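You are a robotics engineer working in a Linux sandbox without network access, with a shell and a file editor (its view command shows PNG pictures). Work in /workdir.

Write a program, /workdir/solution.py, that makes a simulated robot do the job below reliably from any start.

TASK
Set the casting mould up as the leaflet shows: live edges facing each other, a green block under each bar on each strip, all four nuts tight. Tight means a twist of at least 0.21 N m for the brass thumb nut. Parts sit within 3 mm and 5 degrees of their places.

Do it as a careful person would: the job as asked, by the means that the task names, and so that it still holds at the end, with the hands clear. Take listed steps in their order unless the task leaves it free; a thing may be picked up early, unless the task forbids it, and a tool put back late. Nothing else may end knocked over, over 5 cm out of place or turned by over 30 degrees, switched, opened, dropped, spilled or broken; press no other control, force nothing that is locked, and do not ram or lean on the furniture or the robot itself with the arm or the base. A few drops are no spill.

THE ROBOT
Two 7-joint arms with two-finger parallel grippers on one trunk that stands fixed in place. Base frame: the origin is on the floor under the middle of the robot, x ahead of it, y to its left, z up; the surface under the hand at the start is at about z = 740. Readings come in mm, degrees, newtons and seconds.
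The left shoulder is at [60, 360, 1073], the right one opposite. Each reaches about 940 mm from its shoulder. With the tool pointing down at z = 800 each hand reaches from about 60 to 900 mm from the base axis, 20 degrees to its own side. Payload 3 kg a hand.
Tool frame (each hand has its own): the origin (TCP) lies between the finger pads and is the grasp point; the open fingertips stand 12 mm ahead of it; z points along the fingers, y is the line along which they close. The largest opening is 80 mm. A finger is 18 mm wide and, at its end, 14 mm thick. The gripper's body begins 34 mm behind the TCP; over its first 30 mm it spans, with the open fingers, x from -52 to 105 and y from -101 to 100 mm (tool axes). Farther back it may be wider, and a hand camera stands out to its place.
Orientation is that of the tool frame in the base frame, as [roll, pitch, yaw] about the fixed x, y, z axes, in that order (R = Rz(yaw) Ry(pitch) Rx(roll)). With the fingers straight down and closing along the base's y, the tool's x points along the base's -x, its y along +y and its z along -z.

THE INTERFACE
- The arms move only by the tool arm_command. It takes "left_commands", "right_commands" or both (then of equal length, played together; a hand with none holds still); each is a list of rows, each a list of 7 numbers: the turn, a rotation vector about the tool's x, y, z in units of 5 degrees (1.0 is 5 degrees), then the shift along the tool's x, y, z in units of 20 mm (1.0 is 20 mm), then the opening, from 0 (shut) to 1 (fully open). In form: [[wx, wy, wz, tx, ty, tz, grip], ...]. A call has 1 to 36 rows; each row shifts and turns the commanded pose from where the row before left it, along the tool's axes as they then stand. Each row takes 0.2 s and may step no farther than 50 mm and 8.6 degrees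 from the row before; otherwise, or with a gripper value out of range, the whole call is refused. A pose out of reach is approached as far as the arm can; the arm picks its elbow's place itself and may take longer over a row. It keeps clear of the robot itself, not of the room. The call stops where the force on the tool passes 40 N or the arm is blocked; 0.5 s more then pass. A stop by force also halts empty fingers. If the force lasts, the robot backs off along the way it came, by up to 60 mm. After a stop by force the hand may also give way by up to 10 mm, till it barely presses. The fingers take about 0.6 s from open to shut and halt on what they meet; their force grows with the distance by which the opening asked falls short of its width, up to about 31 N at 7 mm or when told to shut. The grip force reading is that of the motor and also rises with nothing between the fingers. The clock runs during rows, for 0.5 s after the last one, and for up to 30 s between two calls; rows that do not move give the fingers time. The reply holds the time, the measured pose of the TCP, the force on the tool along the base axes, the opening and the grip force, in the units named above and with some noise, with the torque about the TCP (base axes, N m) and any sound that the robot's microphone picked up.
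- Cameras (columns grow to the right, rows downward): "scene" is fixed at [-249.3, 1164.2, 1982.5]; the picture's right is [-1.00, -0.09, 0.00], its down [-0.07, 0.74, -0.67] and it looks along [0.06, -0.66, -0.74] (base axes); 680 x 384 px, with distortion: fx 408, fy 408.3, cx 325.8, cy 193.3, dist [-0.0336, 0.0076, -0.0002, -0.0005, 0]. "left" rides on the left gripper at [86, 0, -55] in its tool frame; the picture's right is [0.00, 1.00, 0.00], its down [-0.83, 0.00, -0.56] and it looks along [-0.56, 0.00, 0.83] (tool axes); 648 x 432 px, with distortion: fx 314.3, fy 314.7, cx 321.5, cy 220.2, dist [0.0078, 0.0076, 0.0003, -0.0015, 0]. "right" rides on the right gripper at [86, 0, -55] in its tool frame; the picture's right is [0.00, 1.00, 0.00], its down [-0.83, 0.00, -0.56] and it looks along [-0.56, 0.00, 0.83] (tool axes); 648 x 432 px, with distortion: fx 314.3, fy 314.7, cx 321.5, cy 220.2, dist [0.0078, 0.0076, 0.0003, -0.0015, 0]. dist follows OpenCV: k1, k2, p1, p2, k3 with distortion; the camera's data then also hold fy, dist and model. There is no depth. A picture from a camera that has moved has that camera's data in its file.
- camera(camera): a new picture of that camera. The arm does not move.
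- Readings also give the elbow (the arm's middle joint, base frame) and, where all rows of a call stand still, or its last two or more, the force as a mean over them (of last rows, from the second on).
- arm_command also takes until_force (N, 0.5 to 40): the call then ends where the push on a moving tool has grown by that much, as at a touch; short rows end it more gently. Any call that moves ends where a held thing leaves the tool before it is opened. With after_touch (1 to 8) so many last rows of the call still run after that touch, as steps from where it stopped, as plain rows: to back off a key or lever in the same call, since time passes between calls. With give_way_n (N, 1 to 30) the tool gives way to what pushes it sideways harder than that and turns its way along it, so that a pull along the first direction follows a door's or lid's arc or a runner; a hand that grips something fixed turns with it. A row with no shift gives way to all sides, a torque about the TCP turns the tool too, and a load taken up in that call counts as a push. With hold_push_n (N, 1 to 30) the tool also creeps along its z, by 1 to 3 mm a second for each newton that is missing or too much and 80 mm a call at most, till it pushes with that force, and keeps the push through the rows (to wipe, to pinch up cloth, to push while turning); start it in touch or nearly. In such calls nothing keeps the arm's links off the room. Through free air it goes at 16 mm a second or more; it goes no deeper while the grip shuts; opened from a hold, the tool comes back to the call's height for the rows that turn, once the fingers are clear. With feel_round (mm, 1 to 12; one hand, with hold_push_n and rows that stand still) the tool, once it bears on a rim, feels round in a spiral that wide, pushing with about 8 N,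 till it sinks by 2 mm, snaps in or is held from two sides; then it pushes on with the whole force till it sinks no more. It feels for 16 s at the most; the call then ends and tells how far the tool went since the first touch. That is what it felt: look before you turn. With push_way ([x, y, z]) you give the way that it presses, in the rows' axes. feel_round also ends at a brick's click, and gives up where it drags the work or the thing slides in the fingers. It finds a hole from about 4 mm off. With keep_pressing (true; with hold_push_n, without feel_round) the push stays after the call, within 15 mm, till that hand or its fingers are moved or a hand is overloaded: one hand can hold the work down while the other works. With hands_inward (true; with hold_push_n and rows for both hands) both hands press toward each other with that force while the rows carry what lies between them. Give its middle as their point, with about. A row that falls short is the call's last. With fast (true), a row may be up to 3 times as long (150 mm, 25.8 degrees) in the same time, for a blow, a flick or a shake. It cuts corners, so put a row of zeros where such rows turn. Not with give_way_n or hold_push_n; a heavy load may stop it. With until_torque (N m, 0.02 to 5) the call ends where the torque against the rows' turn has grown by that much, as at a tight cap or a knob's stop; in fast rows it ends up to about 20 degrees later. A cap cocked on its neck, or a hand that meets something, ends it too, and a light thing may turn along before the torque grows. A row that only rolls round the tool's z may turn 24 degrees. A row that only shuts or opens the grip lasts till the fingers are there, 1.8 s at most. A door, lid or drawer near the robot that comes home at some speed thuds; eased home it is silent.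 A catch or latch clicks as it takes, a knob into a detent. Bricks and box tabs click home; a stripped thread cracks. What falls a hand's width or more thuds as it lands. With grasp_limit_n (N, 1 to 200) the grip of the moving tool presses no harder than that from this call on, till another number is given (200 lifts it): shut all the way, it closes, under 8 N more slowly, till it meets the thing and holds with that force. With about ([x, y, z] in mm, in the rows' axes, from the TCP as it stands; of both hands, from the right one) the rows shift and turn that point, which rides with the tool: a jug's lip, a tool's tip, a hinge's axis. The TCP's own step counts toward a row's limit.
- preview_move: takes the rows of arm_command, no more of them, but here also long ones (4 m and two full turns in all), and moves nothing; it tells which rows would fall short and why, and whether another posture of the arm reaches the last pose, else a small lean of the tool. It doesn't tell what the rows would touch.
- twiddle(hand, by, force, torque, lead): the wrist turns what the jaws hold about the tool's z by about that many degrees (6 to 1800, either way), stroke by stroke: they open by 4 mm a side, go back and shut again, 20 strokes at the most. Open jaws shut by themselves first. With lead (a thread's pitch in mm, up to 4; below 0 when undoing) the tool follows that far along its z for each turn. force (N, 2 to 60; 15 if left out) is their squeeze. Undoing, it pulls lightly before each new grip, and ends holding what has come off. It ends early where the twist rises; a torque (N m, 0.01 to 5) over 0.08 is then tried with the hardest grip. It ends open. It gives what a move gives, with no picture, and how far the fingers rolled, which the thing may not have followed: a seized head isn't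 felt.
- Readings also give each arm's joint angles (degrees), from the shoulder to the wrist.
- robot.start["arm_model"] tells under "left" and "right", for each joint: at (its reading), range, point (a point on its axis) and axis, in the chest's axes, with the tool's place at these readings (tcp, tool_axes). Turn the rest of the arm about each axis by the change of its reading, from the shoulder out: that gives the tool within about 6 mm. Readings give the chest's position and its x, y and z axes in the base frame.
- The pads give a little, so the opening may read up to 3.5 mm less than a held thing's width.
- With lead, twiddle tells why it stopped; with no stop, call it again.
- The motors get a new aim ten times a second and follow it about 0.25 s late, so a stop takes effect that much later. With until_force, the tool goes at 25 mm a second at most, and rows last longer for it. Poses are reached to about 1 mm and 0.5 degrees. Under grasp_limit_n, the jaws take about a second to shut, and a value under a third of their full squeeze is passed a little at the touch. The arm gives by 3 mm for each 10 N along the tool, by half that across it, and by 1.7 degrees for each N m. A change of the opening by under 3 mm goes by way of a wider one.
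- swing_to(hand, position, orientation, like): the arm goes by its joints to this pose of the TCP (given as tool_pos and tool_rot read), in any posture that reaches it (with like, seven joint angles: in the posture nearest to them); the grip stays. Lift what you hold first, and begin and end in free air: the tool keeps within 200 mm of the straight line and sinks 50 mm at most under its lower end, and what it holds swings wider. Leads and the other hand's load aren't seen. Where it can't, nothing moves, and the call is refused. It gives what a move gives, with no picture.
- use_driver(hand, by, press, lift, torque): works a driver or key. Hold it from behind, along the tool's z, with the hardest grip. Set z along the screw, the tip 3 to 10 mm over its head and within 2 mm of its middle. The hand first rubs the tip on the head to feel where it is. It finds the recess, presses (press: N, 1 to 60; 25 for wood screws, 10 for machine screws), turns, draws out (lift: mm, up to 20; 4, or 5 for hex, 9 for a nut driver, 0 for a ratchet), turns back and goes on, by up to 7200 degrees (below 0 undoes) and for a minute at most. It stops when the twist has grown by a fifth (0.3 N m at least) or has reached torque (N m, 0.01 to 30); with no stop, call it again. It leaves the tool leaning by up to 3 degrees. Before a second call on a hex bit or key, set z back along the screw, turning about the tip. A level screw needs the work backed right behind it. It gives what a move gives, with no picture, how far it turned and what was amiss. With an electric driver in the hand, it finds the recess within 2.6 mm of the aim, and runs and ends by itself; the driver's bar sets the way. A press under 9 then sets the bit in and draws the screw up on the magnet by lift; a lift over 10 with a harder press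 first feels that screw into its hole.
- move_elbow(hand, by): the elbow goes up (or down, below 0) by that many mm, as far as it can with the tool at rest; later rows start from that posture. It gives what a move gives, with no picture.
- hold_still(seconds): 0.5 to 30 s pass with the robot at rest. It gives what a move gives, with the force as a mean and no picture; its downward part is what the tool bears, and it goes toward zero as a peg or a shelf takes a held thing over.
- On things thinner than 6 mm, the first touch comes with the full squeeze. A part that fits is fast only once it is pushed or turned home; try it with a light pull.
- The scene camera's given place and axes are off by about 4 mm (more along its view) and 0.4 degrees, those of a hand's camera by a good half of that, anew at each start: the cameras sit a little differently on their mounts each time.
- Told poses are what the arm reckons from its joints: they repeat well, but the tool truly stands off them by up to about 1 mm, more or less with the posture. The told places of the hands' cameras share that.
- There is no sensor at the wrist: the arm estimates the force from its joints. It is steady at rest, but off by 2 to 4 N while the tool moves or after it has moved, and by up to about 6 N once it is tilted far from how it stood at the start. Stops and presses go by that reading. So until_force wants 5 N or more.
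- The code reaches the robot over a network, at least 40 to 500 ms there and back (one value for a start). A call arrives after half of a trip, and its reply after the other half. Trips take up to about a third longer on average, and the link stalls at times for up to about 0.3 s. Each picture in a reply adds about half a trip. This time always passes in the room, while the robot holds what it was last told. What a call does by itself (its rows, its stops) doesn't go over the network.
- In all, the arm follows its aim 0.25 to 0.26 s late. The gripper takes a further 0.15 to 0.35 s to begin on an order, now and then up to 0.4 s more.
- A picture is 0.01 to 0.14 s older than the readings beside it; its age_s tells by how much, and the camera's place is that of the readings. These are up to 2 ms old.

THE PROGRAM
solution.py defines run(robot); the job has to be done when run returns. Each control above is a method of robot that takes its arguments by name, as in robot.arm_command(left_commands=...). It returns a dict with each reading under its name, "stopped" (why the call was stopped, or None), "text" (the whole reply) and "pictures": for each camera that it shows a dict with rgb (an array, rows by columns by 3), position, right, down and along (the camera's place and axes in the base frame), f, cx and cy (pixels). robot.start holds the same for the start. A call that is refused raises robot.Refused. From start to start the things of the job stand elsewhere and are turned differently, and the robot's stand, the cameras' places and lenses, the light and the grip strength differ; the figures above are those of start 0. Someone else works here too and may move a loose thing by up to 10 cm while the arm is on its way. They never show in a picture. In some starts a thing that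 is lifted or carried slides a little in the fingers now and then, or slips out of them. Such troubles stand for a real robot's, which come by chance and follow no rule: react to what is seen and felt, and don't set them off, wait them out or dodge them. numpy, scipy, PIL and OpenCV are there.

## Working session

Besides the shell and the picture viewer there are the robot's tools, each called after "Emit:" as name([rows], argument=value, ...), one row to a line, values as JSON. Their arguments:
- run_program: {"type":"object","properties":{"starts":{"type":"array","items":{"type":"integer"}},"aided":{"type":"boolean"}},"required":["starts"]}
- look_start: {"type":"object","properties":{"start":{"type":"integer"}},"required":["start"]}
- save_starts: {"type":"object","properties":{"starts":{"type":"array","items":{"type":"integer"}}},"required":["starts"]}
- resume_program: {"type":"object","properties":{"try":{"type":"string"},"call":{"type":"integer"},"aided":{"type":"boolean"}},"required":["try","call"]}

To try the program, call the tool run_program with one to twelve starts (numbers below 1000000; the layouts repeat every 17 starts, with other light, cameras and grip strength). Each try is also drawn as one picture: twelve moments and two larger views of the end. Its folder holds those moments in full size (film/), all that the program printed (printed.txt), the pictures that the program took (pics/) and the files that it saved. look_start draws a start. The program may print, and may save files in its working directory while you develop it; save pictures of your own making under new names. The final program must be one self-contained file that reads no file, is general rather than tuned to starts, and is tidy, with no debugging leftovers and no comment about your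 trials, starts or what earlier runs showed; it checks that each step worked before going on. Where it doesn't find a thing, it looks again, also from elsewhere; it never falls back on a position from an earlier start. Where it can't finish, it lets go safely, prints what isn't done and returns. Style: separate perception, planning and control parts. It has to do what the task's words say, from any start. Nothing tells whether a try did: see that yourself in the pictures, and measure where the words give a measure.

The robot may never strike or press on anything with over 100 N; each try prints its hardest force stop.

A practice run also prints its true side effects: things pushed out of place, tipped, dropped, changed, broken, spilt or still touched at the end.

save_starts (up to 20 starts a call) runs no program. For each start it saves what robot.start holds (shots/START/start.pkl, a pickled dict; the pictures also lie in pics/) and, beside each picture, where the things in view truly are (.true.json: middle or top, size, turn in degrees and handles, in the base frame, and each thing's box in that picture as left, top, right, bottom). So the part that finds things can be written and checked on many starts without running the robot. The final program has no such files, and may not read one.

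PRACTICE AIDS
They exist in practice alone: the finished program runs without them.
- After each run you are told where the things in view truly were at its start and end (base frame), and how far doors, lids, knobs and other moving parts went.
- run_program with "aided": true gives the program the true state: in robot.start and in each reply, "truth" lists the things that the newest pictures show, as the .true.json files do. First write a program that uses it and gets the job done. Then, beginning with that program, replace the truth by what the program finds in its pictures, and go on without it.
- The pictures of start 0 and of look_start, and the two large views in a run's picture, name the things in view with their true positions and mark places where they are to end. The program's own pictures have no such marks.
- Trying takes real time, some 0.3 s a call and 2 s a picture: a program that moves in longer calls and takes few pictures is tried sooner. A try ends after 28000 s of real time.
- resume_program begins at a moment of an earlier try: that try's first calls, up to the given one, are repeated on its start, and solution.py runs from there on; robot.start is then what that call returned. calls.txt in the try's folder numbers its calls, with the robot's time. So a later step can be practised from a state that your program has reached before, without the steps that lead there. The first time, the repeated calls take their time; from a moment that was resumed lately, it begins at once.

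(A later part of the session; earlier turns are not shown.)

```bash
cd /workdir && ls && wc -l src/*.py
```

```text
__pycache__
dev
pics
runs
shots
solution.py
src
start0
   17 src/00_head.py
  274 src/10_geometry.py
  331 src/20_vision.py
  215 src/30_search.py
  113 src/35_bench.py
  446 src/40_planning.py
  142 src/50_arm.py
  369 src/60_skills.py
  126 src/70_job.py
 2033 total
```

```bash
cd /workdir && cat src/60_skills.py
```

```text
# ======================================================================================
# Control, 2: moving about, and taking the pictures that perception needs
# ======================================================================================

PARKING = {side: shift(400, 520 * way, 1080) @ DOWN for side, way in (("left", 1), ("right", -1))}
BENCH_AREA = (180, -660), (1100, 860)
# Rounds of camera places over the bench: arm, x, y, and how far the camera is leant toward straight down.
SURVEYS = [
    [("left", 380, 520, 20), ("left", 600, 520, 10), ("left", 600, 200, 10), ("left", 380, 200, 20),
     ("right", 380, -330, 20), ("right", 600, -330, 10), ("right", 600, 20, 10), ("right", 380, 20, 20)],
    [("left", 420, 660, 26), ("left", 620, 620, 10), ("left", 660, 340, 8), ("left", 420, 340, 26),
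     ("right", 420, -440, 26), ("right", 660, -400, 8), ("right", 620, -100, 10), ("right", 420, -100, 26)],
]
SURVEY_HEIGHT = 1130.0
SWING_HEIGHT = 1020.0


class Workplace:
    """The two arms and the scene that they share."""

    def __init__(self, robot):
        self.arms = {side: Arm(robot, side) for side in SHOULDERS}
        self.scene = Scene()

    def travel(self, arm, goal, then=None):
        """Bring an arm to a pose, with the other one out of the way. `then` must be in reach from there."""
        for other in self.arms.values():
            if other is not arm and goal is not PARKING[arm.side]:
                self.park(other)
        if arm.contorted:
            self.unwind(arm)
        path = route(self.scene.points(arm.load), arm.side, arm.aim, arm.twist, goal, arm.boxes)
        if not path or not arm.reaches(*path, *([] if then is None else [then])):
            self.scene.refused.append((arm.side, goal if then is None else then))
            raise NoWay(f"the {arm.side} arm has no way to its goal")
        arm.glide(*path)

    def try_travel(self, arm, goal):
        try:
            self.travel(arm, goal)
        except NoWay:
            return False
        return True

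    @staticmethod
    def unwind(arm):
        """Rise well clear of the bench and take up the usual posture again."""
        arm.move(raised(arm.aim, max(0.0, SWING_HEIGHT - arm.pose[2, 3])), step=25.0)
        if arm.pose[2, 3] < SWING_HEIGHT - 90:
            raise Trouble(f"the {arm.side} arm can't rise")
        arm.swing(shift(*np.clip(arm.pose[:2, 3], 420, 560)[:1], arm.pose[1, 3], SWING_HEIGHT + 40) @ DOWN)

    def park(self, arm):
        if distance(arm.aim, PARKING[arm.side]) > 5.0:
            self.travel(arm, PARKING[arm.side])

    def views_of(self, arm, target, distances, count, apart, taken=(), toward=()):
        """Pictures of a point from directions that are well apart."""
        candidates, taken, views = viewpoints(self.scene, arm.side, target, distances), list(taken), []
        for _ in range(count + 4):
            if len(views) == count or not candidates:
                break
            pose = next_viewpoint(candidates, target, taken, [arm.aim, *toward], apart)
            candidates = [candidate for candidate in candidates if candidate[1] is not pose]
            if self.try_travel(arm, pose):
                taken.append(pose)
                views.append(arm.look())
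        return views

    def nearest_arm(self, point):
        """The arm that is at work if it can look at the point, else the one on that side."""
        def remoteness(arm):
            parked = distance(arm.aim, PARKING[arm.side]) < 5.0
            return max(650.0, np.linalg.norm((point - SHOULDERS[arm.side])[:2])) + 100 * parked
        return min(self.arms.values(), key=remoteness)

    def survey(self, places):
        views = []
        for side, x, y, lean in places:
            pose = turn(y=lean) @ DOWN
            pose = within_reach(side, shift(*((x, y, SURVEY_HEIGHT) - (pose @ CAMERA)[:3, 3])) @ pose)
            if self.try_travel(self.arms[side], pose):
                views.append(self.arms[side].look())
        return views

    def explore(self):
        """Find the base, calibrate both cameras on it, and find the parts and the obstacles."""
        scene, views = self.scene, []
        for places in SURVEYS:
            views += self.survey(places)
            if scene.base is None and not self.find_base(views):
                continue
            self.find_missing(views, Plan(*BENCH_AREA, 3.0))
            scene.bench = Bench(views, Plan(*BENCH_AREA, 4.0), scene.things())
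            if not scene.missing():
                return
        if scene.base is None:
            raise Trouble("the base is not in sight")

    def find_base(self, views):
        scene = self.scene
        for fit in search("base", views, Plan(*BENCH_AREA, 5.0), [], 2, levels=(TABLE_Z,)):
            scene.base = raised(fit.pose, TABLE_Z + PLATE - fit.pose[2, 3]) @ turn(z=180 * (fit.pose[0, 1] < 0))
            scene.bench = Bench(views, Plan(*BENCH_AREA, 4.0), scene.things())
            if all(self.calibrate(self.arms[side]) for side in ("right", "left")):
                return True
        scene.base = None
        return False

    def calibrate(self, arm):
        """Fit the camera's seat on the hand to pictures of the base from all round."""
        views = self.views_of(arm, self.scene.base[:3, 3], (270, 320), 3, 38.0)
        fit = fit_shape("base", self.scene.base, views, (5, 5, 0.6, 0.05, 0.05, 3), 8.0, mount=arm.mount)
        arm.mount.calibrated = fit.support > 0.4
        if arm.mount.calibrated:
            self.scene.base = fit.pose
        else:
            arm.mount.correction = np.eye(4)
        return arm.mount.calibrated

    def find_missing(self, views, plan, thorough=False):
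        """Search the views for parts that the scene lacks; thoroughly, also fallen over or on the mould."""
        scene = self.scene
        levels = (TABLE_Z, TABLE_Z + BOARD_HEIGHT)
        if thorough:
            levels += tuple(TABLE_Z + PLATE + z for z in (0, 24, 58))
        for kind in ("long wall", "short wall", "red strip", "yellow strip", "bar", "block", "nut"):
            if scene.missing()[kind]:
                for fit in search(kind, views, plan, scene.things(), scene.missing()[kind], levels, thorough):
                    doubted = any(distance(fit.pose, pose) < 25 for pose in scene.false_finds)
                    if fit.score > (FAIR_SCORE if thorough and not doubted else SURE_SCORE.get(kind, FAIR_SCORE + 0.1 * doubted)):
                        scene.parts.append(Part(kind, scene.grounded(kind, fit.pose)))

    def find_again(self, part):
        """Look for a part that is not where it was thought to be: around there, then everywhere."""
        scene, point = self.scene, np.r_[part.pose[:2, 3], TABLE_Z + 20]
        scene.parts.remove(part)
        scene.false_finds.append(part.pose)
        views = self.views_of(self.nearest_arm(point), point, (320, 260), 3, 35.0)
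        if views:
            self.track_base(views)
            self.find_missing(views, Plan(point[:2] - 270, point[:2] + 270, 3.0), thorough=True)
        if scene.missing()[part.kind]:
            self.look_everywhere()

    def look_everywhere(self):
        views = []
        for places in SURVEYS:
            if self.scene.missing():
                views += self.survey(places)
                self.find_missing(views, Plan(*BENCH_AREA, 3.0), thorough=True)

    def look_again(self, part):
        """Take a fresh, close look at a part."""
        views = self.views_of(self.nearest_arm(part.pose[:3, 3]), part.pose[:3, 3], (220, 280, 340), 2, 35.0)
        self.update(part, views)

    def update(self, part, views):
        fit = confirm(part.kind, part.pose, views, self.scene.things(part))
        if not fit:
            part.slot, part.lost = None, True
            raise Trouble(f"a {part.kind} is not where it was")
        part.pose = self.scene.grounded(part.kind, fit.pose)

    def track_base(self, views):
        """Update the base's pose, and with it that of the parts on it; False if it doesn't show there."""
        scene = self.scene
        for play in (3.0, 9.0):
            fit = fit_shape("base", scene.base, views, (play, play, 0.5, 0.05, 0.05, play / 2), play, scene.things()[1:])
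            if fit.support > 0.45:
                scene.move_base(fit.pose)
                return True
        return False

    def inspect(self):
        """Look at the mould and free the slots of parts that don't sit right."""
        scene = self.scene
        views = self.views_of(self.nearest_arm(scene.base[:3, 3]), scene.base[:3, 3] + 20 * UP, (250, 300), 2, 42.0)
        if not self.track_base(views):
            raise Trouble("the base is not where it was")
        for part in [part for part in scene.parts if part.slot and part.kind != "nut"]:
            fit = confirm(part.kind, part.pose, views, scene.things(part))
            if fit:
                part.pose = fit.pose
            if scene.is_covered(part):
                continue
            if not fit or not sits_right(scene.base, part):
                print(f"a {part.kind} doesn't sit right")
                part.slot = None


# ======================================================================================
# Control, 3: taking, seating and tightening parts
# ======================================================================================

THREAD_PITCH = 1.25
THREAD_START = 8.3
STROKE, MOST_STROKES = 250.0, 15
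LIGHT_GRIP = 9.0
RUNNING_TORQUE, FINAL_TORQUE, ENOUGH_TORQUE = 0.15, 0.4, 0.3
SEARCH_RINGS = [(radius * math.sin(angle), radius * math.cos(angle), 0.4 * (i % 3 - 1))
                for radius, count in ((1.7, 6), (2.8, 9)) for i, angle in enumerate(np.arange(count) * 2 * np.pi / count)]


class Handler:
    """What the hands do with a part."""

    def __init__(self, workplace):
        self.place, self.scene = workplace, workplace.scene

    def look_closely(self, transfer):
        """See the part from the side and from right above its grasp."""
        arm, part, above = self.place.arms[transfer.side], transfer.part, raised(transfer.grasp, 62.0)
        above = within_reach(arm.side, above)
        distances = (170, 220) if part.kind in ROUND else (230, 280)
        views = self.place.views_of(arm, part.pose[:3, 3], distances, 1, 25.0, taken=[above], toward=[above])
        self.place.travel(arm, above, then=transfer.grasp)
        views.append(arm.look())
        self.place.update(part, views)

    def pick(self, transfer):
        arm, part, grasp = self.place.arms[transfer.side], transfer.part, transfer.grasp
        arm.open_to(transfer.source.opening)
        if distance(arm.aim, grasp) > 90 or angle_between(arm.aim, grasp) > 10:
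            self.place.travel(arm, within_reach(arm.side, raised(grasp, 62.0)), then=grasp)
        arm.glide(raised(grasp, 35.0))
        if arm.lower(grasp) > 2.5:
            self.scene.refused.append((arm.side, grasp))
            raise Trouble(f"the hand met something on its way down to a {part.kind}")
        arm.close()
        if not arm.holds_width(transfer.hold.width):
            raise Trouble(f"the fingers missed a {part.kind}")
        arm.load, arm.hold = part, Hold(inverse(transfer.source.pose) @ arm.pose, transfer.hold.width)
        arm.hold.pose[1, 3] = transfer.hold.pose[1, 3]
        if not arm.move(raised(arm.aim, 12.0), raised(arm.aim, 35.0), step=12.0):
            raise Trouble(f"lifting a {part.kind} failed: {arm.stopped}")

    def check_hold(self, arm, view):
        """Measure how the part lies in the fingers now."""
        part = arm.load
        fit = fit_held(part.kind, part.pose, view, [("base", self.scene.base)])
        if not arm.holds_width(arm.hold.width) or fit.score < 0.3:
            raise Trouble(f"a {part.kind} is not in the fingers as it should be")
        part.pose, arm.hold = fit.pose, Hold(inverse(fit.pose) @ arm.pose, arm.hold.width)

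    def aim_at(self, arm, slot, seat):
        """The tool pose that puts the held part at `seat` (on the base), by a fresh picture of both."""
        view = arm.look()
        self.check_hold(arm, view)
        if not self.place.track_base([view]):
            raise Trouble("the base doesn't show where it was")
        tool = seated_tool(slot.kind, self.scene.base @ seat, arm.hold)
        points = self.scene.points(arm.load)
        if not slot_goals(self.scene, slot.kind, [slot], arm.hold) or clearance(
                points, hand_boxes(arm.hold.width + RELEASE_PLAY), tool, stretch=3.0) < -2.0:
            raise Trouble(f"a {slot.kind} has slid too far in the fingers")
        return tool

    def seat(self, transfer):
        """Carry the held part to its slot and work it in."""
        arm, slot, scene = self.place.arms[transfer.side], transfer.goal.slot, self.scene
        seat = inverse(scene.base) @ transfer.goal.pose
        depth = THREAD_START if slot.kind == "nut" else 0.0
        tool = transfer.goal.pose @ arm.hold.pose
        over_studs = scene.base[2, 3] + STUD_TOP + 14 - lowest(slot.kind, transfer.goal.pose)
        self.place.travel(arm, within_reach(arm.side, raised(tool, over_studs)), then=tool)
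        tool = self.aim_at(arm, slot, seat)
        close = max(slot.entry + 8, 38.0 if slot.kind == "long wall" else 22.0)
        if over_studs > close + 10:
            arm.glide(raised(tool, arm.aim[2, 3] - tool[2, 3]), raised(tool, close))
            tool = self.aim_at(arm, slot, seat)
        if slot.kind == "long wall":
            outward = shift(*(2.0 * transfer.goal.pose[:3, 1]))
            arm.glide(raised(outward @ tool, close))
            arm.lower(raised(outward @ tool, slot.entry + 3.5), gently=0.0)
        if arm.aim[2, 3] - tool[2, 3] < close + 15:
            arm.move(raised(tool, arm.aim[2, 3] - tool[2, 3]))
        self.work_in(arm, slot, raised(tool, depth))
        part = arm.load
        part.slot = slot
        part.pose = raised(scene.base @ seat, depth)
        arm.load = None
        if slot.kind == "nut":
            self.tighten(arm, part)
        self.let_go(arm)

    def work_in(self, arm, slot, tool):
        """Lower the part; where it rides on an edge, rub it round under a light push till it drops in."""
        slack = 3.5 if slot.kind == "nut" else 1.3 if slot.entry else 2.5
        gap = arm.lower(raised(tool, -1.0), gently=12.0 if slot.entry < 20 else slot.entry + 4) - 1.0
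        centre, steps = tool, iter(SEARCH_RINGS if slot.entry else ())
        while gap > slack:
            step = next(steps, None)
            if step is None or not arm.holds_width(arm.hold.width):
                raise Trouble(f"a {slot.kind} won't go into its place")
            arm.press_along(shift(*(centre[:3, :2] @ step[:2] * (1, 1, 0))) @ centre @ turn(z=step[2]), TOUCH)
            before, gap = gap, arm.pose[2, 3] - tool[2, 3]
            if gap > slack and before - gap > 3.5:
                centre, steps = raised(arm.aim, -gap), iter(SEARCH_RINGS)
                gap = arm.lower(raised(centre, -1.0), gently=12.0) - 1.0

    def tighten(self, arm, nut):
        """Run a held nut down its stud stroke by stroke, then draw it tight with the firmest grip."""
        seat = self.scene.base @ nut.slot.pose
        height = nut.pose[2, 3] - seat[2, 3]
        for _ in range(MOST_STROKES):
            start = arm.wound
            free = arm.roll(max(1.0, start + STROKE / 2), until_torque=RUNNING_TORQUE)
            height -= (start - arm.wound) * THREAD_PITCH / 360
            nut.pose = raised(seat, max(0.0, height))
            if not free and height < 3.0:
                nut.tight = self.draw_tight(arm)
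            if nut.tight:
                return
            arm.open_to(38.0)
            arm.roll(arm.wound - STROKE / 2)
            arm.move(raised(arm.aim, (nut.pose @ holds("nut")[0].pose)[2, 3] - arm.aim[2, 3]))
            arm.close(LIGHT_GRIP)
            if not arm.holds_width(27.5):
                break
        raise Trouble("a nut won't run down its stud")

    @staticmethod
    def draw_tight(arm):
        """Turn a nut that has come down on its bar till the twist is well above the one asked for."""
        arm.open_to(38.0)
        arm.roll(min(0.0, arm.wound + 20))
        arm.close()
        at_rest = arm.torque[2]
        return not arm.roll(80.0, pace=4.0, until_torque=FINAL_TORQUE) and arm.torque[2] - at_rest > ENOUGH_TORQUE

    def resume_nut(self, nut):
        """Take hold of a nut that is loose on its stud and tighten it."""
        self.place.look_again(nut)
        seat = self.scene.base @ nut.slot.pose
        height = nut.pose[2, 3] - seat[2, 3]
        if np.linalg.norm(nut.pose[:2, 3] - seat[:2, 3]) > 4.0 or not -4.0 < height < THREAD_START + 4:
            nut.slot = None
            raise Trouble("a nut is not on its stud")
        nut.pose = raised(seat, np.clip(height, 0.0, THREAD_START))
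        regrip = plan_regrip(self.scene, nut)
        if not regrip:
            raise Trouble("a nut is out of reach")
        arm, tool = self.place.arms[regrip[0]], regrip[1]
        self.place.travel(arm, raised(tool, 35.0), then=tool)
        self.place.track_base([arm.look()])
        arm.open_to(44.0)
        arm.lower(shift(*(self.scene.base @ nut.slot.pose - seat)[:3, 3]) @ tool)
        arm.close(LIGHT_GRIP)
        self.tighten(arm, nut)
        self.let_go(arm)

    def put_down(self, arm, goal):
        """Set the held part down on a free spot."""
        part = arm.load
        tool = goal.pose @ arm.hold.pose
        self.place.travel(arm, within_reach(arm.side, raised(tool, 25.0)), then=tool)
        arm.lower(raised(tool, -3.0))
        level = lowest(part.kind, goal.pose)
        rest = upright(part.pose) if tilt(part.pose) < 45 else part.pose
        self.let_go(arm)
        part.pose = raised(rest, level - lowest(part.kind, rest))

    def let_go(self, arm):
        """Open a little and rise clear."""
        arm.open_to(min(FULL_OPENING, arm.width + RELEASE_PLAY + 1))
        arm.move(raised(arm.aim, 15.0), within_reach(arm.side, raised(arm.aim, 50.0)), step=18.0)
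        arm.grip = 1.0
```

```bash
cd /workdir && cat src/50_arm.py src/70_job.py dev/log.py dev/resume.sh dev/build.sh
```

```text
# ======================================================================================
# Control, 1: one arm with its gripper and camera
# ======================================================================================

TOUCH = 7.0
STRONGEST_GRIP = 200.0


class Trouble(Exception):
    """A step didn't go as planned."""


class NoWay(Trouble):
    """A move is out of reach or blocked; nothing has moved."""


def rows_between(poses, grip, step=48.0, angle=8.3):
    """Rows of arm_command that lead through the poses, from the first one on."""
    rows = []
    for start, end in zip(poses, poses[1:]):
        twist = rotation_vector(inverse(start) @ end)
        count = max(1, math.ceil(max(distance(start, end) / step, np.linalg.norm(twist) / angle)))
        for i in range(count):
            axes = (start @ turn(*(twist * i / count)))[:3, :3]
            rows.append([*(twist / count / 5), *(axes.T @ (end[:3, 3] - start[:3, 3]) / count / 20), grip])
    return np.array(rows).tolist()


class Arm:
    """`pose` is where the tool is measured to be, `aim` where it was last sent.
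    `load` is the part between the fingers and `hold` how they hold it."""

    def __init__(self, robot, side):
        self.robot, self.side = robot, side
        self.mount = Mount()
        self.grip = 1.0
        self.load, self.hold = None, None
        self.read(robot.start)
        self.aim = self.pose

    def read(self, reply):
        self.pose = shift(*reply[f"{self.side}_tool_pos"])
        self.pose[:3, :3] = Rotation.from_euler("xyz", reply[f"{self.side}_tool_rot"], degrees=True).as_matrix()
        self.force = np.array(reply[f"{self.side}_force"], float)
        self.torque = np.array(reply[f"{self.side}_torque"], float)
        self.width = reply[f"{self.side}_width"]
        self.joints = np.array(reply[f"{self.side}_joint angles"], float)
        self.stopped = reply.get("stopped")
        self.short = "out of reach" in reply.get("text", "")
        if self.load:
            self.load.pose = self.pose @ inverse(self.hold.pose)

    @property
    def wound(self):
        """How far the last joint stands from the middle of its range, anticlockwise from above."""
        return (self.joints[6] + 45.0) * (1 if self.side == "left" else -1)

    @property
    def twist(self):
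        return twist_and_lean(self.side, self.aim, self.wound)[0]

    @property
    def contorted(self):
        """Whether the elbow or the forearm has swung far round, or the tool has not followed its aim."""
        return abs(self.joints[2]) > 115 or abs(self.joints[4]) > 110 or distance(self.aim, self.pose) > 6.0

    @property
    def boxes(self):
        return hand_boxes(self.width, self.load and (self.load.kind, inverse(self.hold.pose)))

    def send(self, rows, end, **options):
        """Play the rows, which end at the given pose; False if something stopped the arm."""
        for first in range(0, len(rows), 36):
            self.read(self.robot.arm_command(**{f"{self.side}_commands": rows[first:first + 36]}, **options))
            if self.stopped:
                break
        self.aim = self.pose if self.stopped else end
        return not self.stopped

    def move(self, *poses, step=48.0, rest=0, **options):
        rows = rows_between([self.aim, *poses] + [poses[-1]] * rest, self.grip, step)
        return self.send(rows, poses[-1], **options)

    def glide(self, *poses):
        """Move through free air and come to rest."""
        if not self.move(*poses, rest=1):
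            raise Trouble(f"the {self.side} arm was stopped: {self.stopped}")
        if distance(self.aim, self.pose) > 6.0 or angle_between(self.aim, self.pose) > 4.0:
            raise Trouble(f"the {self.side} arm fell short")
        if not self.short:
            position = self.pose[:3, 3] + np.clip(self.aim[:3, 3] - self.pose[:3, 3], -0.7, 0.7)
            self.aim = turn(*np.clip(rotation_vector(self.aim @ inverse(self.pose)), -0.35, 0.35)) @ self.pose
            self.aim[:3, 3] = position

    def swing(self, pose):
        """Go by the joints to a pose high in the air, with the elbow up and the wrist unwound."""
        angles = Rotation.from_matrix(pose[:3, :3]).as_euler("xyz", degrees=True)
        posture = [-azimuth(self.side, pose[:3, 3]), -15, 0, 135, 0, 60, 0]
        self.read(self.robot.swing_to(hand=self.side, position=pose[:3, 3].tolist(), orientation=angles.tolist(),
                                      like=posture))
        self.aim = self.pose

    def reaches(self, *poses):
        samples = poses[::-4][::-1]
        rows = rows_between([self.aim, *samples], self.grip, 400.0, 60.0)
        return "every row is in reach" in self.robot.preview_move(**{f"{self.side}_commands": rows})["text"]

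    def lower(self, goal, gently=8.0):
        """Go straight to the goal, slowly at the end, unless something is touched first.
        Returns how far above the goal the tool stands."""
        near = raised(goal, min(gently, max(self.aim[2, 3] - goal[2, 3], 0.0)))
        rows = rows_between([self.aim, near], self.grip, 5.0) + rows_between([near, goal], self.grip, 2.0)
        self.send(rows, goal, until_force=TOUCH)
        return self.pose[2, 3] - goal[2, 3]

    def press_along(self, pose, force):
        """Slide level to above the pose while pressing down, so that a part can drop into its seat."""
        level = raised(pose, self.aim[2, 3] - pose[2, 3])
        self.move(level, step=1.0, rest=2, hold_push_n=force, push_way=(self.aim[:3, :3].T @ -UP).tolist())
        self.aim = raised(self.aim, self.pose[2, 3] - self.aim[2, 3])

    def roll(self, angle, pace=23.0, **options):
        """Turn about the tool's own axis, by at most `pace` degrees a row; False if stopped."""
        count = max(1, math.ceil(abs(angle) / pace))
        return self.send([[0, 0, angle / count / 5, 0, 0, 0, self.grip]] * count, self.aim @ turn(z=angle), **options)

    def open_to(self, width):
        self.load = None
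        self.grip = float(np.clip(width / FULL_OPENING, 0.0, 1.0))
        self.move(self.aim)

    def close(self, force=STRONGEST_GRIP):
        self.grip = 0.0
        self.move(self.aim, grasp_limit_n=force)

    def holds_width(self, width):
        return -5.0 < self.width - width < 3.5

    def look(self):
        picture = self.robot.camera(camera=self.side)["pictures"][self.side]
        return View(picture, self.pose, self.width, self.mount)

# ======================================================================================
# The job
# ======================================================================================

MOST_TROUBLES, MOST_ATTEMPTS = 16, 60


class Job:
    def __init__(self, robot):
        self.place = Workplace(robot)
        self.scene = self.place.scene
        self.handler = Handler(self.place)
        self.mishaps = (Trouble, robot.Refused)

    def candidates(self, slots):
        kinds = {slot.kind for slot in slots}
        return [part for part in self.scene.parts if not part.slot and part.kind in kinds]

    def choose(self, slots):
        """The next transfer, planned on a close look at its part."""
        scene = self.scene
        if not self.candidates(slots):
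            self.place.look_everywhere()
        transfer = plan_next(scene, self.candidates(slots), slots)
        for _ in range(2):
            if transfer:
                self.handler.look_closely(transfer)
                part, side = transfer.part, transfer.side
                transfer = plan_next(scene, [part], slots, [side]) or plan_next(scene, [part], slots)
                if transfer and transfer.side == side:
                    return transfer
        if not transfer:
            scene.refused.clear()
            for part in self.candidates(slots):
                self.place.look_again(part)
            raise Trouble(f"there is no way to take a {slots[0].kind}")
        return transfer

    def advance(self, slots):
        """Bring one part to one of the slots, or to a spot from which it can go there."""
        transfer = self.choose(slots)
        self.handler.pick(transfer)
        if transfer.goal.slot:
            self.handler.seat(transfer)
        else:
            self.handler.put_down(self.place.arms[transfer.side], transfer.goal)

    def recover(self):
        """Get the hands free and clear after a trouble."""
        for arm in self.place.arms.values():
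            if arm.load:
                arm.move(arm.aim)
            if arm.load and arm.holds_width(arm.hold.width):
                self.set_aside(arm)
            elif arm.load or arm.aim[2, 3] < 900:
                if arm.load:
                    arm.load.lost = True
                self.handler.let_go(arm)
            arm.load, arm.grip = None, 1.0

    def set_aside(self, arm):
        """Put the held part on a free spot or, failing that, on what is under it."""
        scene, part = self.scene, arm.load
        try:
            arm.move(within_reach(arm.side, raised(arm.aim, max(0.0, 850 - lowest(part.kind, part.pose)))), step=20.0)
            slots = [slot for step in STEPS for slot in scene.open_slots(step) if slot.kind == part.kind]
            goal = best_goal(scene, scene.points(part), arm.side, arm.hold, staging_goals(scene, part, slots),
                             (RELEASE_PLAY,))
            if goal:
                return self.handler.put_down(arm, goal)
        except Trouble as trouble:
            print(trouble)
        if arm.holds_width(arm.hold.width):
            arm.lower(raised(arm.aim, TABLE_Z - lowest(part.kind, part.pose)))
        self.handler.let_go(arm)

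    def work_on(self, number):
        """Do the next thing for a step of the leaflet; returns the number of the step to go on with."""
        scene, step = self.scene, STEPS[number]
        for part in [part for part in scene.parts if part.lost]:
            self.place.find_again(part)
        if scene.loose_nuts():
            self.handler.resume_nut(scene.loose_nuts()[0])
        elif scene.open_slots(step):
            self.advance(scene.open_slots(step))
        else:
            self.place.inspect()
            return next((i for i, earlier in enumerate(STEPS) if scene.unfinished(earlier)), len(STEPS))
        return number

    def assemble(self):
        number, troubles = 0, 0
        for _ in range(MOST_ATTEMPTS):
            try:
                number = self.work_on(number)
            except self.mishaps as trouble:
                print(trouble)
                troubles += 1
                with contextlib.suppress(*self.mishaps):
                    self.recover()
            if number == len(STEPS) or troubles > MOST_TROUBLES:
                return

    def finish(self):
        """Leave the hands empty and clear, and tell how things stand."""
        with contextlib.suppress(*self.mishaps):
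            self.recover()
        for arm in self.place.arms.values():
            with contextlib.suppress(*self.mishaps):
                self.place.park(arm)
        undone = [slot.kind for step in STEPS for slot in self.scene.unfinished(step)]
        if undone:
            print("Not done, still to be placed or tightened:", ", ".join(undone))
        else:
            print("The mould is set up and all four nuts are tight.")


def run(robot):
    job = Job(robot)
    try:
        job.place.explore()
        job.assemble()
    except job.mishaps as trouble:
        print(trouble)
    job.finish()

# ---- development logging ----
import time as _time, traceback as _tb, pickle as _pk, zlib as _zl, base64 as _b64
np.set_printoptions(precision=1,suppress=True,linewidth=220)
MOST_TROUBLES=5
_CAP=[1150,1450]
_S={'t':0.0,'n':0,'text':'','truth':None,'fits':[],'joints':[],'state':None}
_KN={'brass thumb nut':'nut','hold-down bar':'bar','long mould wall':'long wall','short mould wall':'short wall','mould base':'base','pressure block':'block','red live-edge strip':'red strip','yellow live-edge strip':'yellow strip'}
def _p(*a): print(f"[{_S['n']}|{_S['t']:.0f}]",*a,flush=True)
class _Robot:
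    def __init__(s,r): s._r=r; s.start=r.start; s.Refused=r.Refused
    def __getattr__(s,name):
        def call(**k):
            if _S['n']>_CAP[0] or _S['t']>_CAP[1]: raise RuntimeError('dev cap')
            o=getattr(s._r,name)(**k); _S['n']+=1; _S['t']=o.get('t',_S['t']); _S['text']=o.get('text','')
            if name=='camera': _S['truth']=o.get('truth')
            if 'heard' in _S['text']: _p('HEARD',[l for l in _S['text'].split('\n') if 'heard' in l])
            if name=='preview_move' and 'every row is in reach' not in _S['text']: _p('PREVIEW',_S['text'][:250])
            if name=='swing_to': _p('SWING',k['hand'],o.get(k['hand']+'_joint angles'))
            if name=='arm_command':
                h='left' if 'left_commands' in k else 'right'
                _S['joints'].append((_S['n'],h,o[h+'_tool_pos'],o[h+'_tool_rot'],o[h+'_joint angles']))
                if 'out of reach' in _S['text']: _p('SHORT',[l[50:220] for l in _S['text'].split('\n') if 'out of reach' in l],o[h+'_joint angles'])
                if o.get('stopped') and not ('until_force' in k or 'until_torque' in k): _p('STOP',o['stopped'])
            return o
        return call
def _wrap(owner,name,after):
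    f=owner[name] if isinstance(owner,dict) else getattr(owner,name)
    def g(*a,**k):
        pre=after(None,a,k,True) ; r=f(*a,**k); after(r,a,k,pre); return r
    if isinstance(owner,dict): owner[name]=g
    else: setattr(owner,name,g)
def _post(fn): return lambda r,a,k,pre: None if pre is True else fn(r,*a,**k)
def _ps(P): return f"{P[:3,3]} h{heading(P):.1f} t{tilt(P):.1f}"
def _true(kind,P,frame=None):
    c=[t for t in _S['truth'] or [] if _KN.get(t['name'])==kind]
    if not c: return ''
    t=min(c,key=lambda t:np.linalg.norm(t['centre']-P[:3,3])); d=P[:3,3]-t['centre']
    if kind=='base': d[2]+=29
    if frame is not None: d=frame[:3,:3].T@d
    return f" ERR{d} t{t['tilt']}"
def _keep(what,kind,g,views,others,r):
    _S['fits'].append(dict(n=_S['n'],what=what,kind=kind,guess=g,others=list(others),fit=r and r.pose,score=r and r.score,truth=_S['truth'],
        views=[dict(told=v.told,tool=v.tool,opening=v.opening,correction=v.mount.correction) for v in views]))
_G=globals()
def _confirm(r,kind,g,v,o):
    _keep('confirm',kind,g,v,o,r)
    if not r or not _S.get('inspecting'): _p(' confirm',kind,'NONE '+_ps(g) if r is None else f"{_ps(r.pose)} s{r.score:.2f} d{pose_error(g,r.pose)}"+_true(kind,r.pose))
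_wrap(_G,'confirm',_post(_confirm))
def _held(r,kind,g,v,o):
    _keep('held',kind,g,[v],o,r)
    _p(' held',kind,f"s{r.score:.2f} n{r.count} d(tool){pose_error(v.tool,r.pose)[:3]-pose_error(v.tool,g)[:3]} rot{pose_error(g,r.pose)[3:]} in tool {(inverse(v.tool)@r.pose)[:3,3]}"+_true(kind,r.pose,v.tool))
_wrap(_G,'fit_held',_post(_held))
_wrap(Workplace,'inspect',lambda r,a,k,pre:_S.update(inspecting=pre is True))
_wrap(_G,'sits_right',_post(lambda r,B,p:_p(' sits',p.kind,r,(inverse(B)@p.pose)[:3,3],f"h{heading(inverse(B)@p.pose):.1f} t{tilt(p.pose):.1f}")))
_wrap(_G,'plan_next',_post(lambda r,*a:r and _p('plan',r.part.kind,_ps(r.part.pose),r.side,f"c{r.cost:.0f} hold{r.hold.pose[:3,3]} p{r.hold.pitch:.0f} tw{twist_and_lean(r.side,r.grasp)} ->",'slot' if r.goal.slot else 'STAGE',r.goal.pose[:3,3])))
_wrap(Scene,'move_base',lambda r,a,k,pre: a[0].base.copy() if pre is True else distance(pre,a[1])>0.7 and _p(' base',_ps(a[1]),'d',pose_error(pre,a[1])[[0,1,2,5]],_true('base',a[1])))
_wrap(Workplace,'calibrate',_post(lambda r,s,arm:_p('cal',arm.side,r,_ps(s.scene.base),pose_error(np.eye(4),arm.mount.correction))))
_wrap(Workplace,'find_missing',_post(lambda r,s,*a,**k:_p('missing',dict(s.scene.missing()))))
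_wrap(Arm,'lower',_post(lambda r,s,g,**k:_p(f'  lower gap {r:.1f} xy',(s.pose-g)[:2,3],'F',s.force,'T',s.torque*10,(s.stopped or '')[:18])))
_wrap(Arm,'press_along',_post(lambda r,s,g,f:_p('  press',(s.pose-g)[:3,3],'F',s.force,'T',s.torque*10,(s.stopped or '')[:60])))
_wrap(Arm,'roll',_post(lambda r,s,a,**k:k and _p(f'  roll {a:.0f} tw {s.wound:.0f} z {s.pose[2,3]:.1f} w {s.width:.1f} F',s.force,f'Tz {s.torque[2]:.2f}',(s.stopped or '')[:70])))
_wrap(Arm,'close',_post(lambda r,s,*a:_p(f'  close w {s.width:.1f} F',s.force,f'Tz {s.torque[2]:.2f}')))
_SLOTS=[s for st in STEPS for s in st]
def _dump(job):
    sc=job.scene; b=dict(vars(sc.bench)); b['plan']=(sc.bench.plan.cell,)
    st=dict(base=sc.base,bench=b,parts=[(p.kind,p.pose,p.slot and _SLOTS.index(p.slot),p.tight) for p in sc.parts],n=_S['n'],
        arms={h:(a.aim,a.grip,a.mount.correction) for h,a in job.place.arms.items()})
    open(f"state_{_S['n']:04d}.bin",'wb').write(_zl.compress(_pk.dumps(st)))
    open('fits.pkl','wb').write(_pk.dumps((_S['fits'],_S['joints'])))
_wrap(Job,'work_on',lambda r,a,k,pre:_dump(a[0]) if pre is True else None)
def _restore(place):
    st=_pk.loads(_zl.decompress(_b64.b64decode(_S['state']))); sc=place.scene; sc.base=st['base']; _S['n']=st['n']
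    sc.bench=Bench.__new__(Bench); vars(sc.bench).update(st['bench']); sc.bench.plan=Plan(*BENCH_AREA,st['bench']['plan'][0])
    sc.parts=[Part(k,P,None if i is None else _SLOTS[i],t) for k,P,i,t in st['parts']]
    for h,(aim,grip,c) in st['arms'].items():
        a=place.arms[h]; a.aim,a.grip=aim,grip; a.mount.correction=c; a.mount.calibrated=True
_run=run
def run(robot):
    if _S['state']: Workplace.explore=_restore
    try: _run(_Robot(robot))
    except Exception: print(_tb.format_exc()[-1500:])
    open('fits.pkl','wb').write(_pk.dumps((_S['fits'],_S['joints'])))
    _p('END')
    print(' '*1900)
#!/bin/bash
# usage: resume.sh TRY CALL [extra.py]  -> solution.py that restores the dumped state
cd /workdir; f=$(printf "runs/$1/state_%04d.bin" $2); echo "_S['state']='$(base64 -w0 $f)'" > /tmp/state.py; dev/build.sh dev/log.py /tmp/state.py $3; ls -la solution.py
#!/bin/bash
cd /workdir; cat src/[0-9]*.py > dev/built.py; cat dev/built.py "$@" > solution.py; python3 -m py_compile solution.py
```

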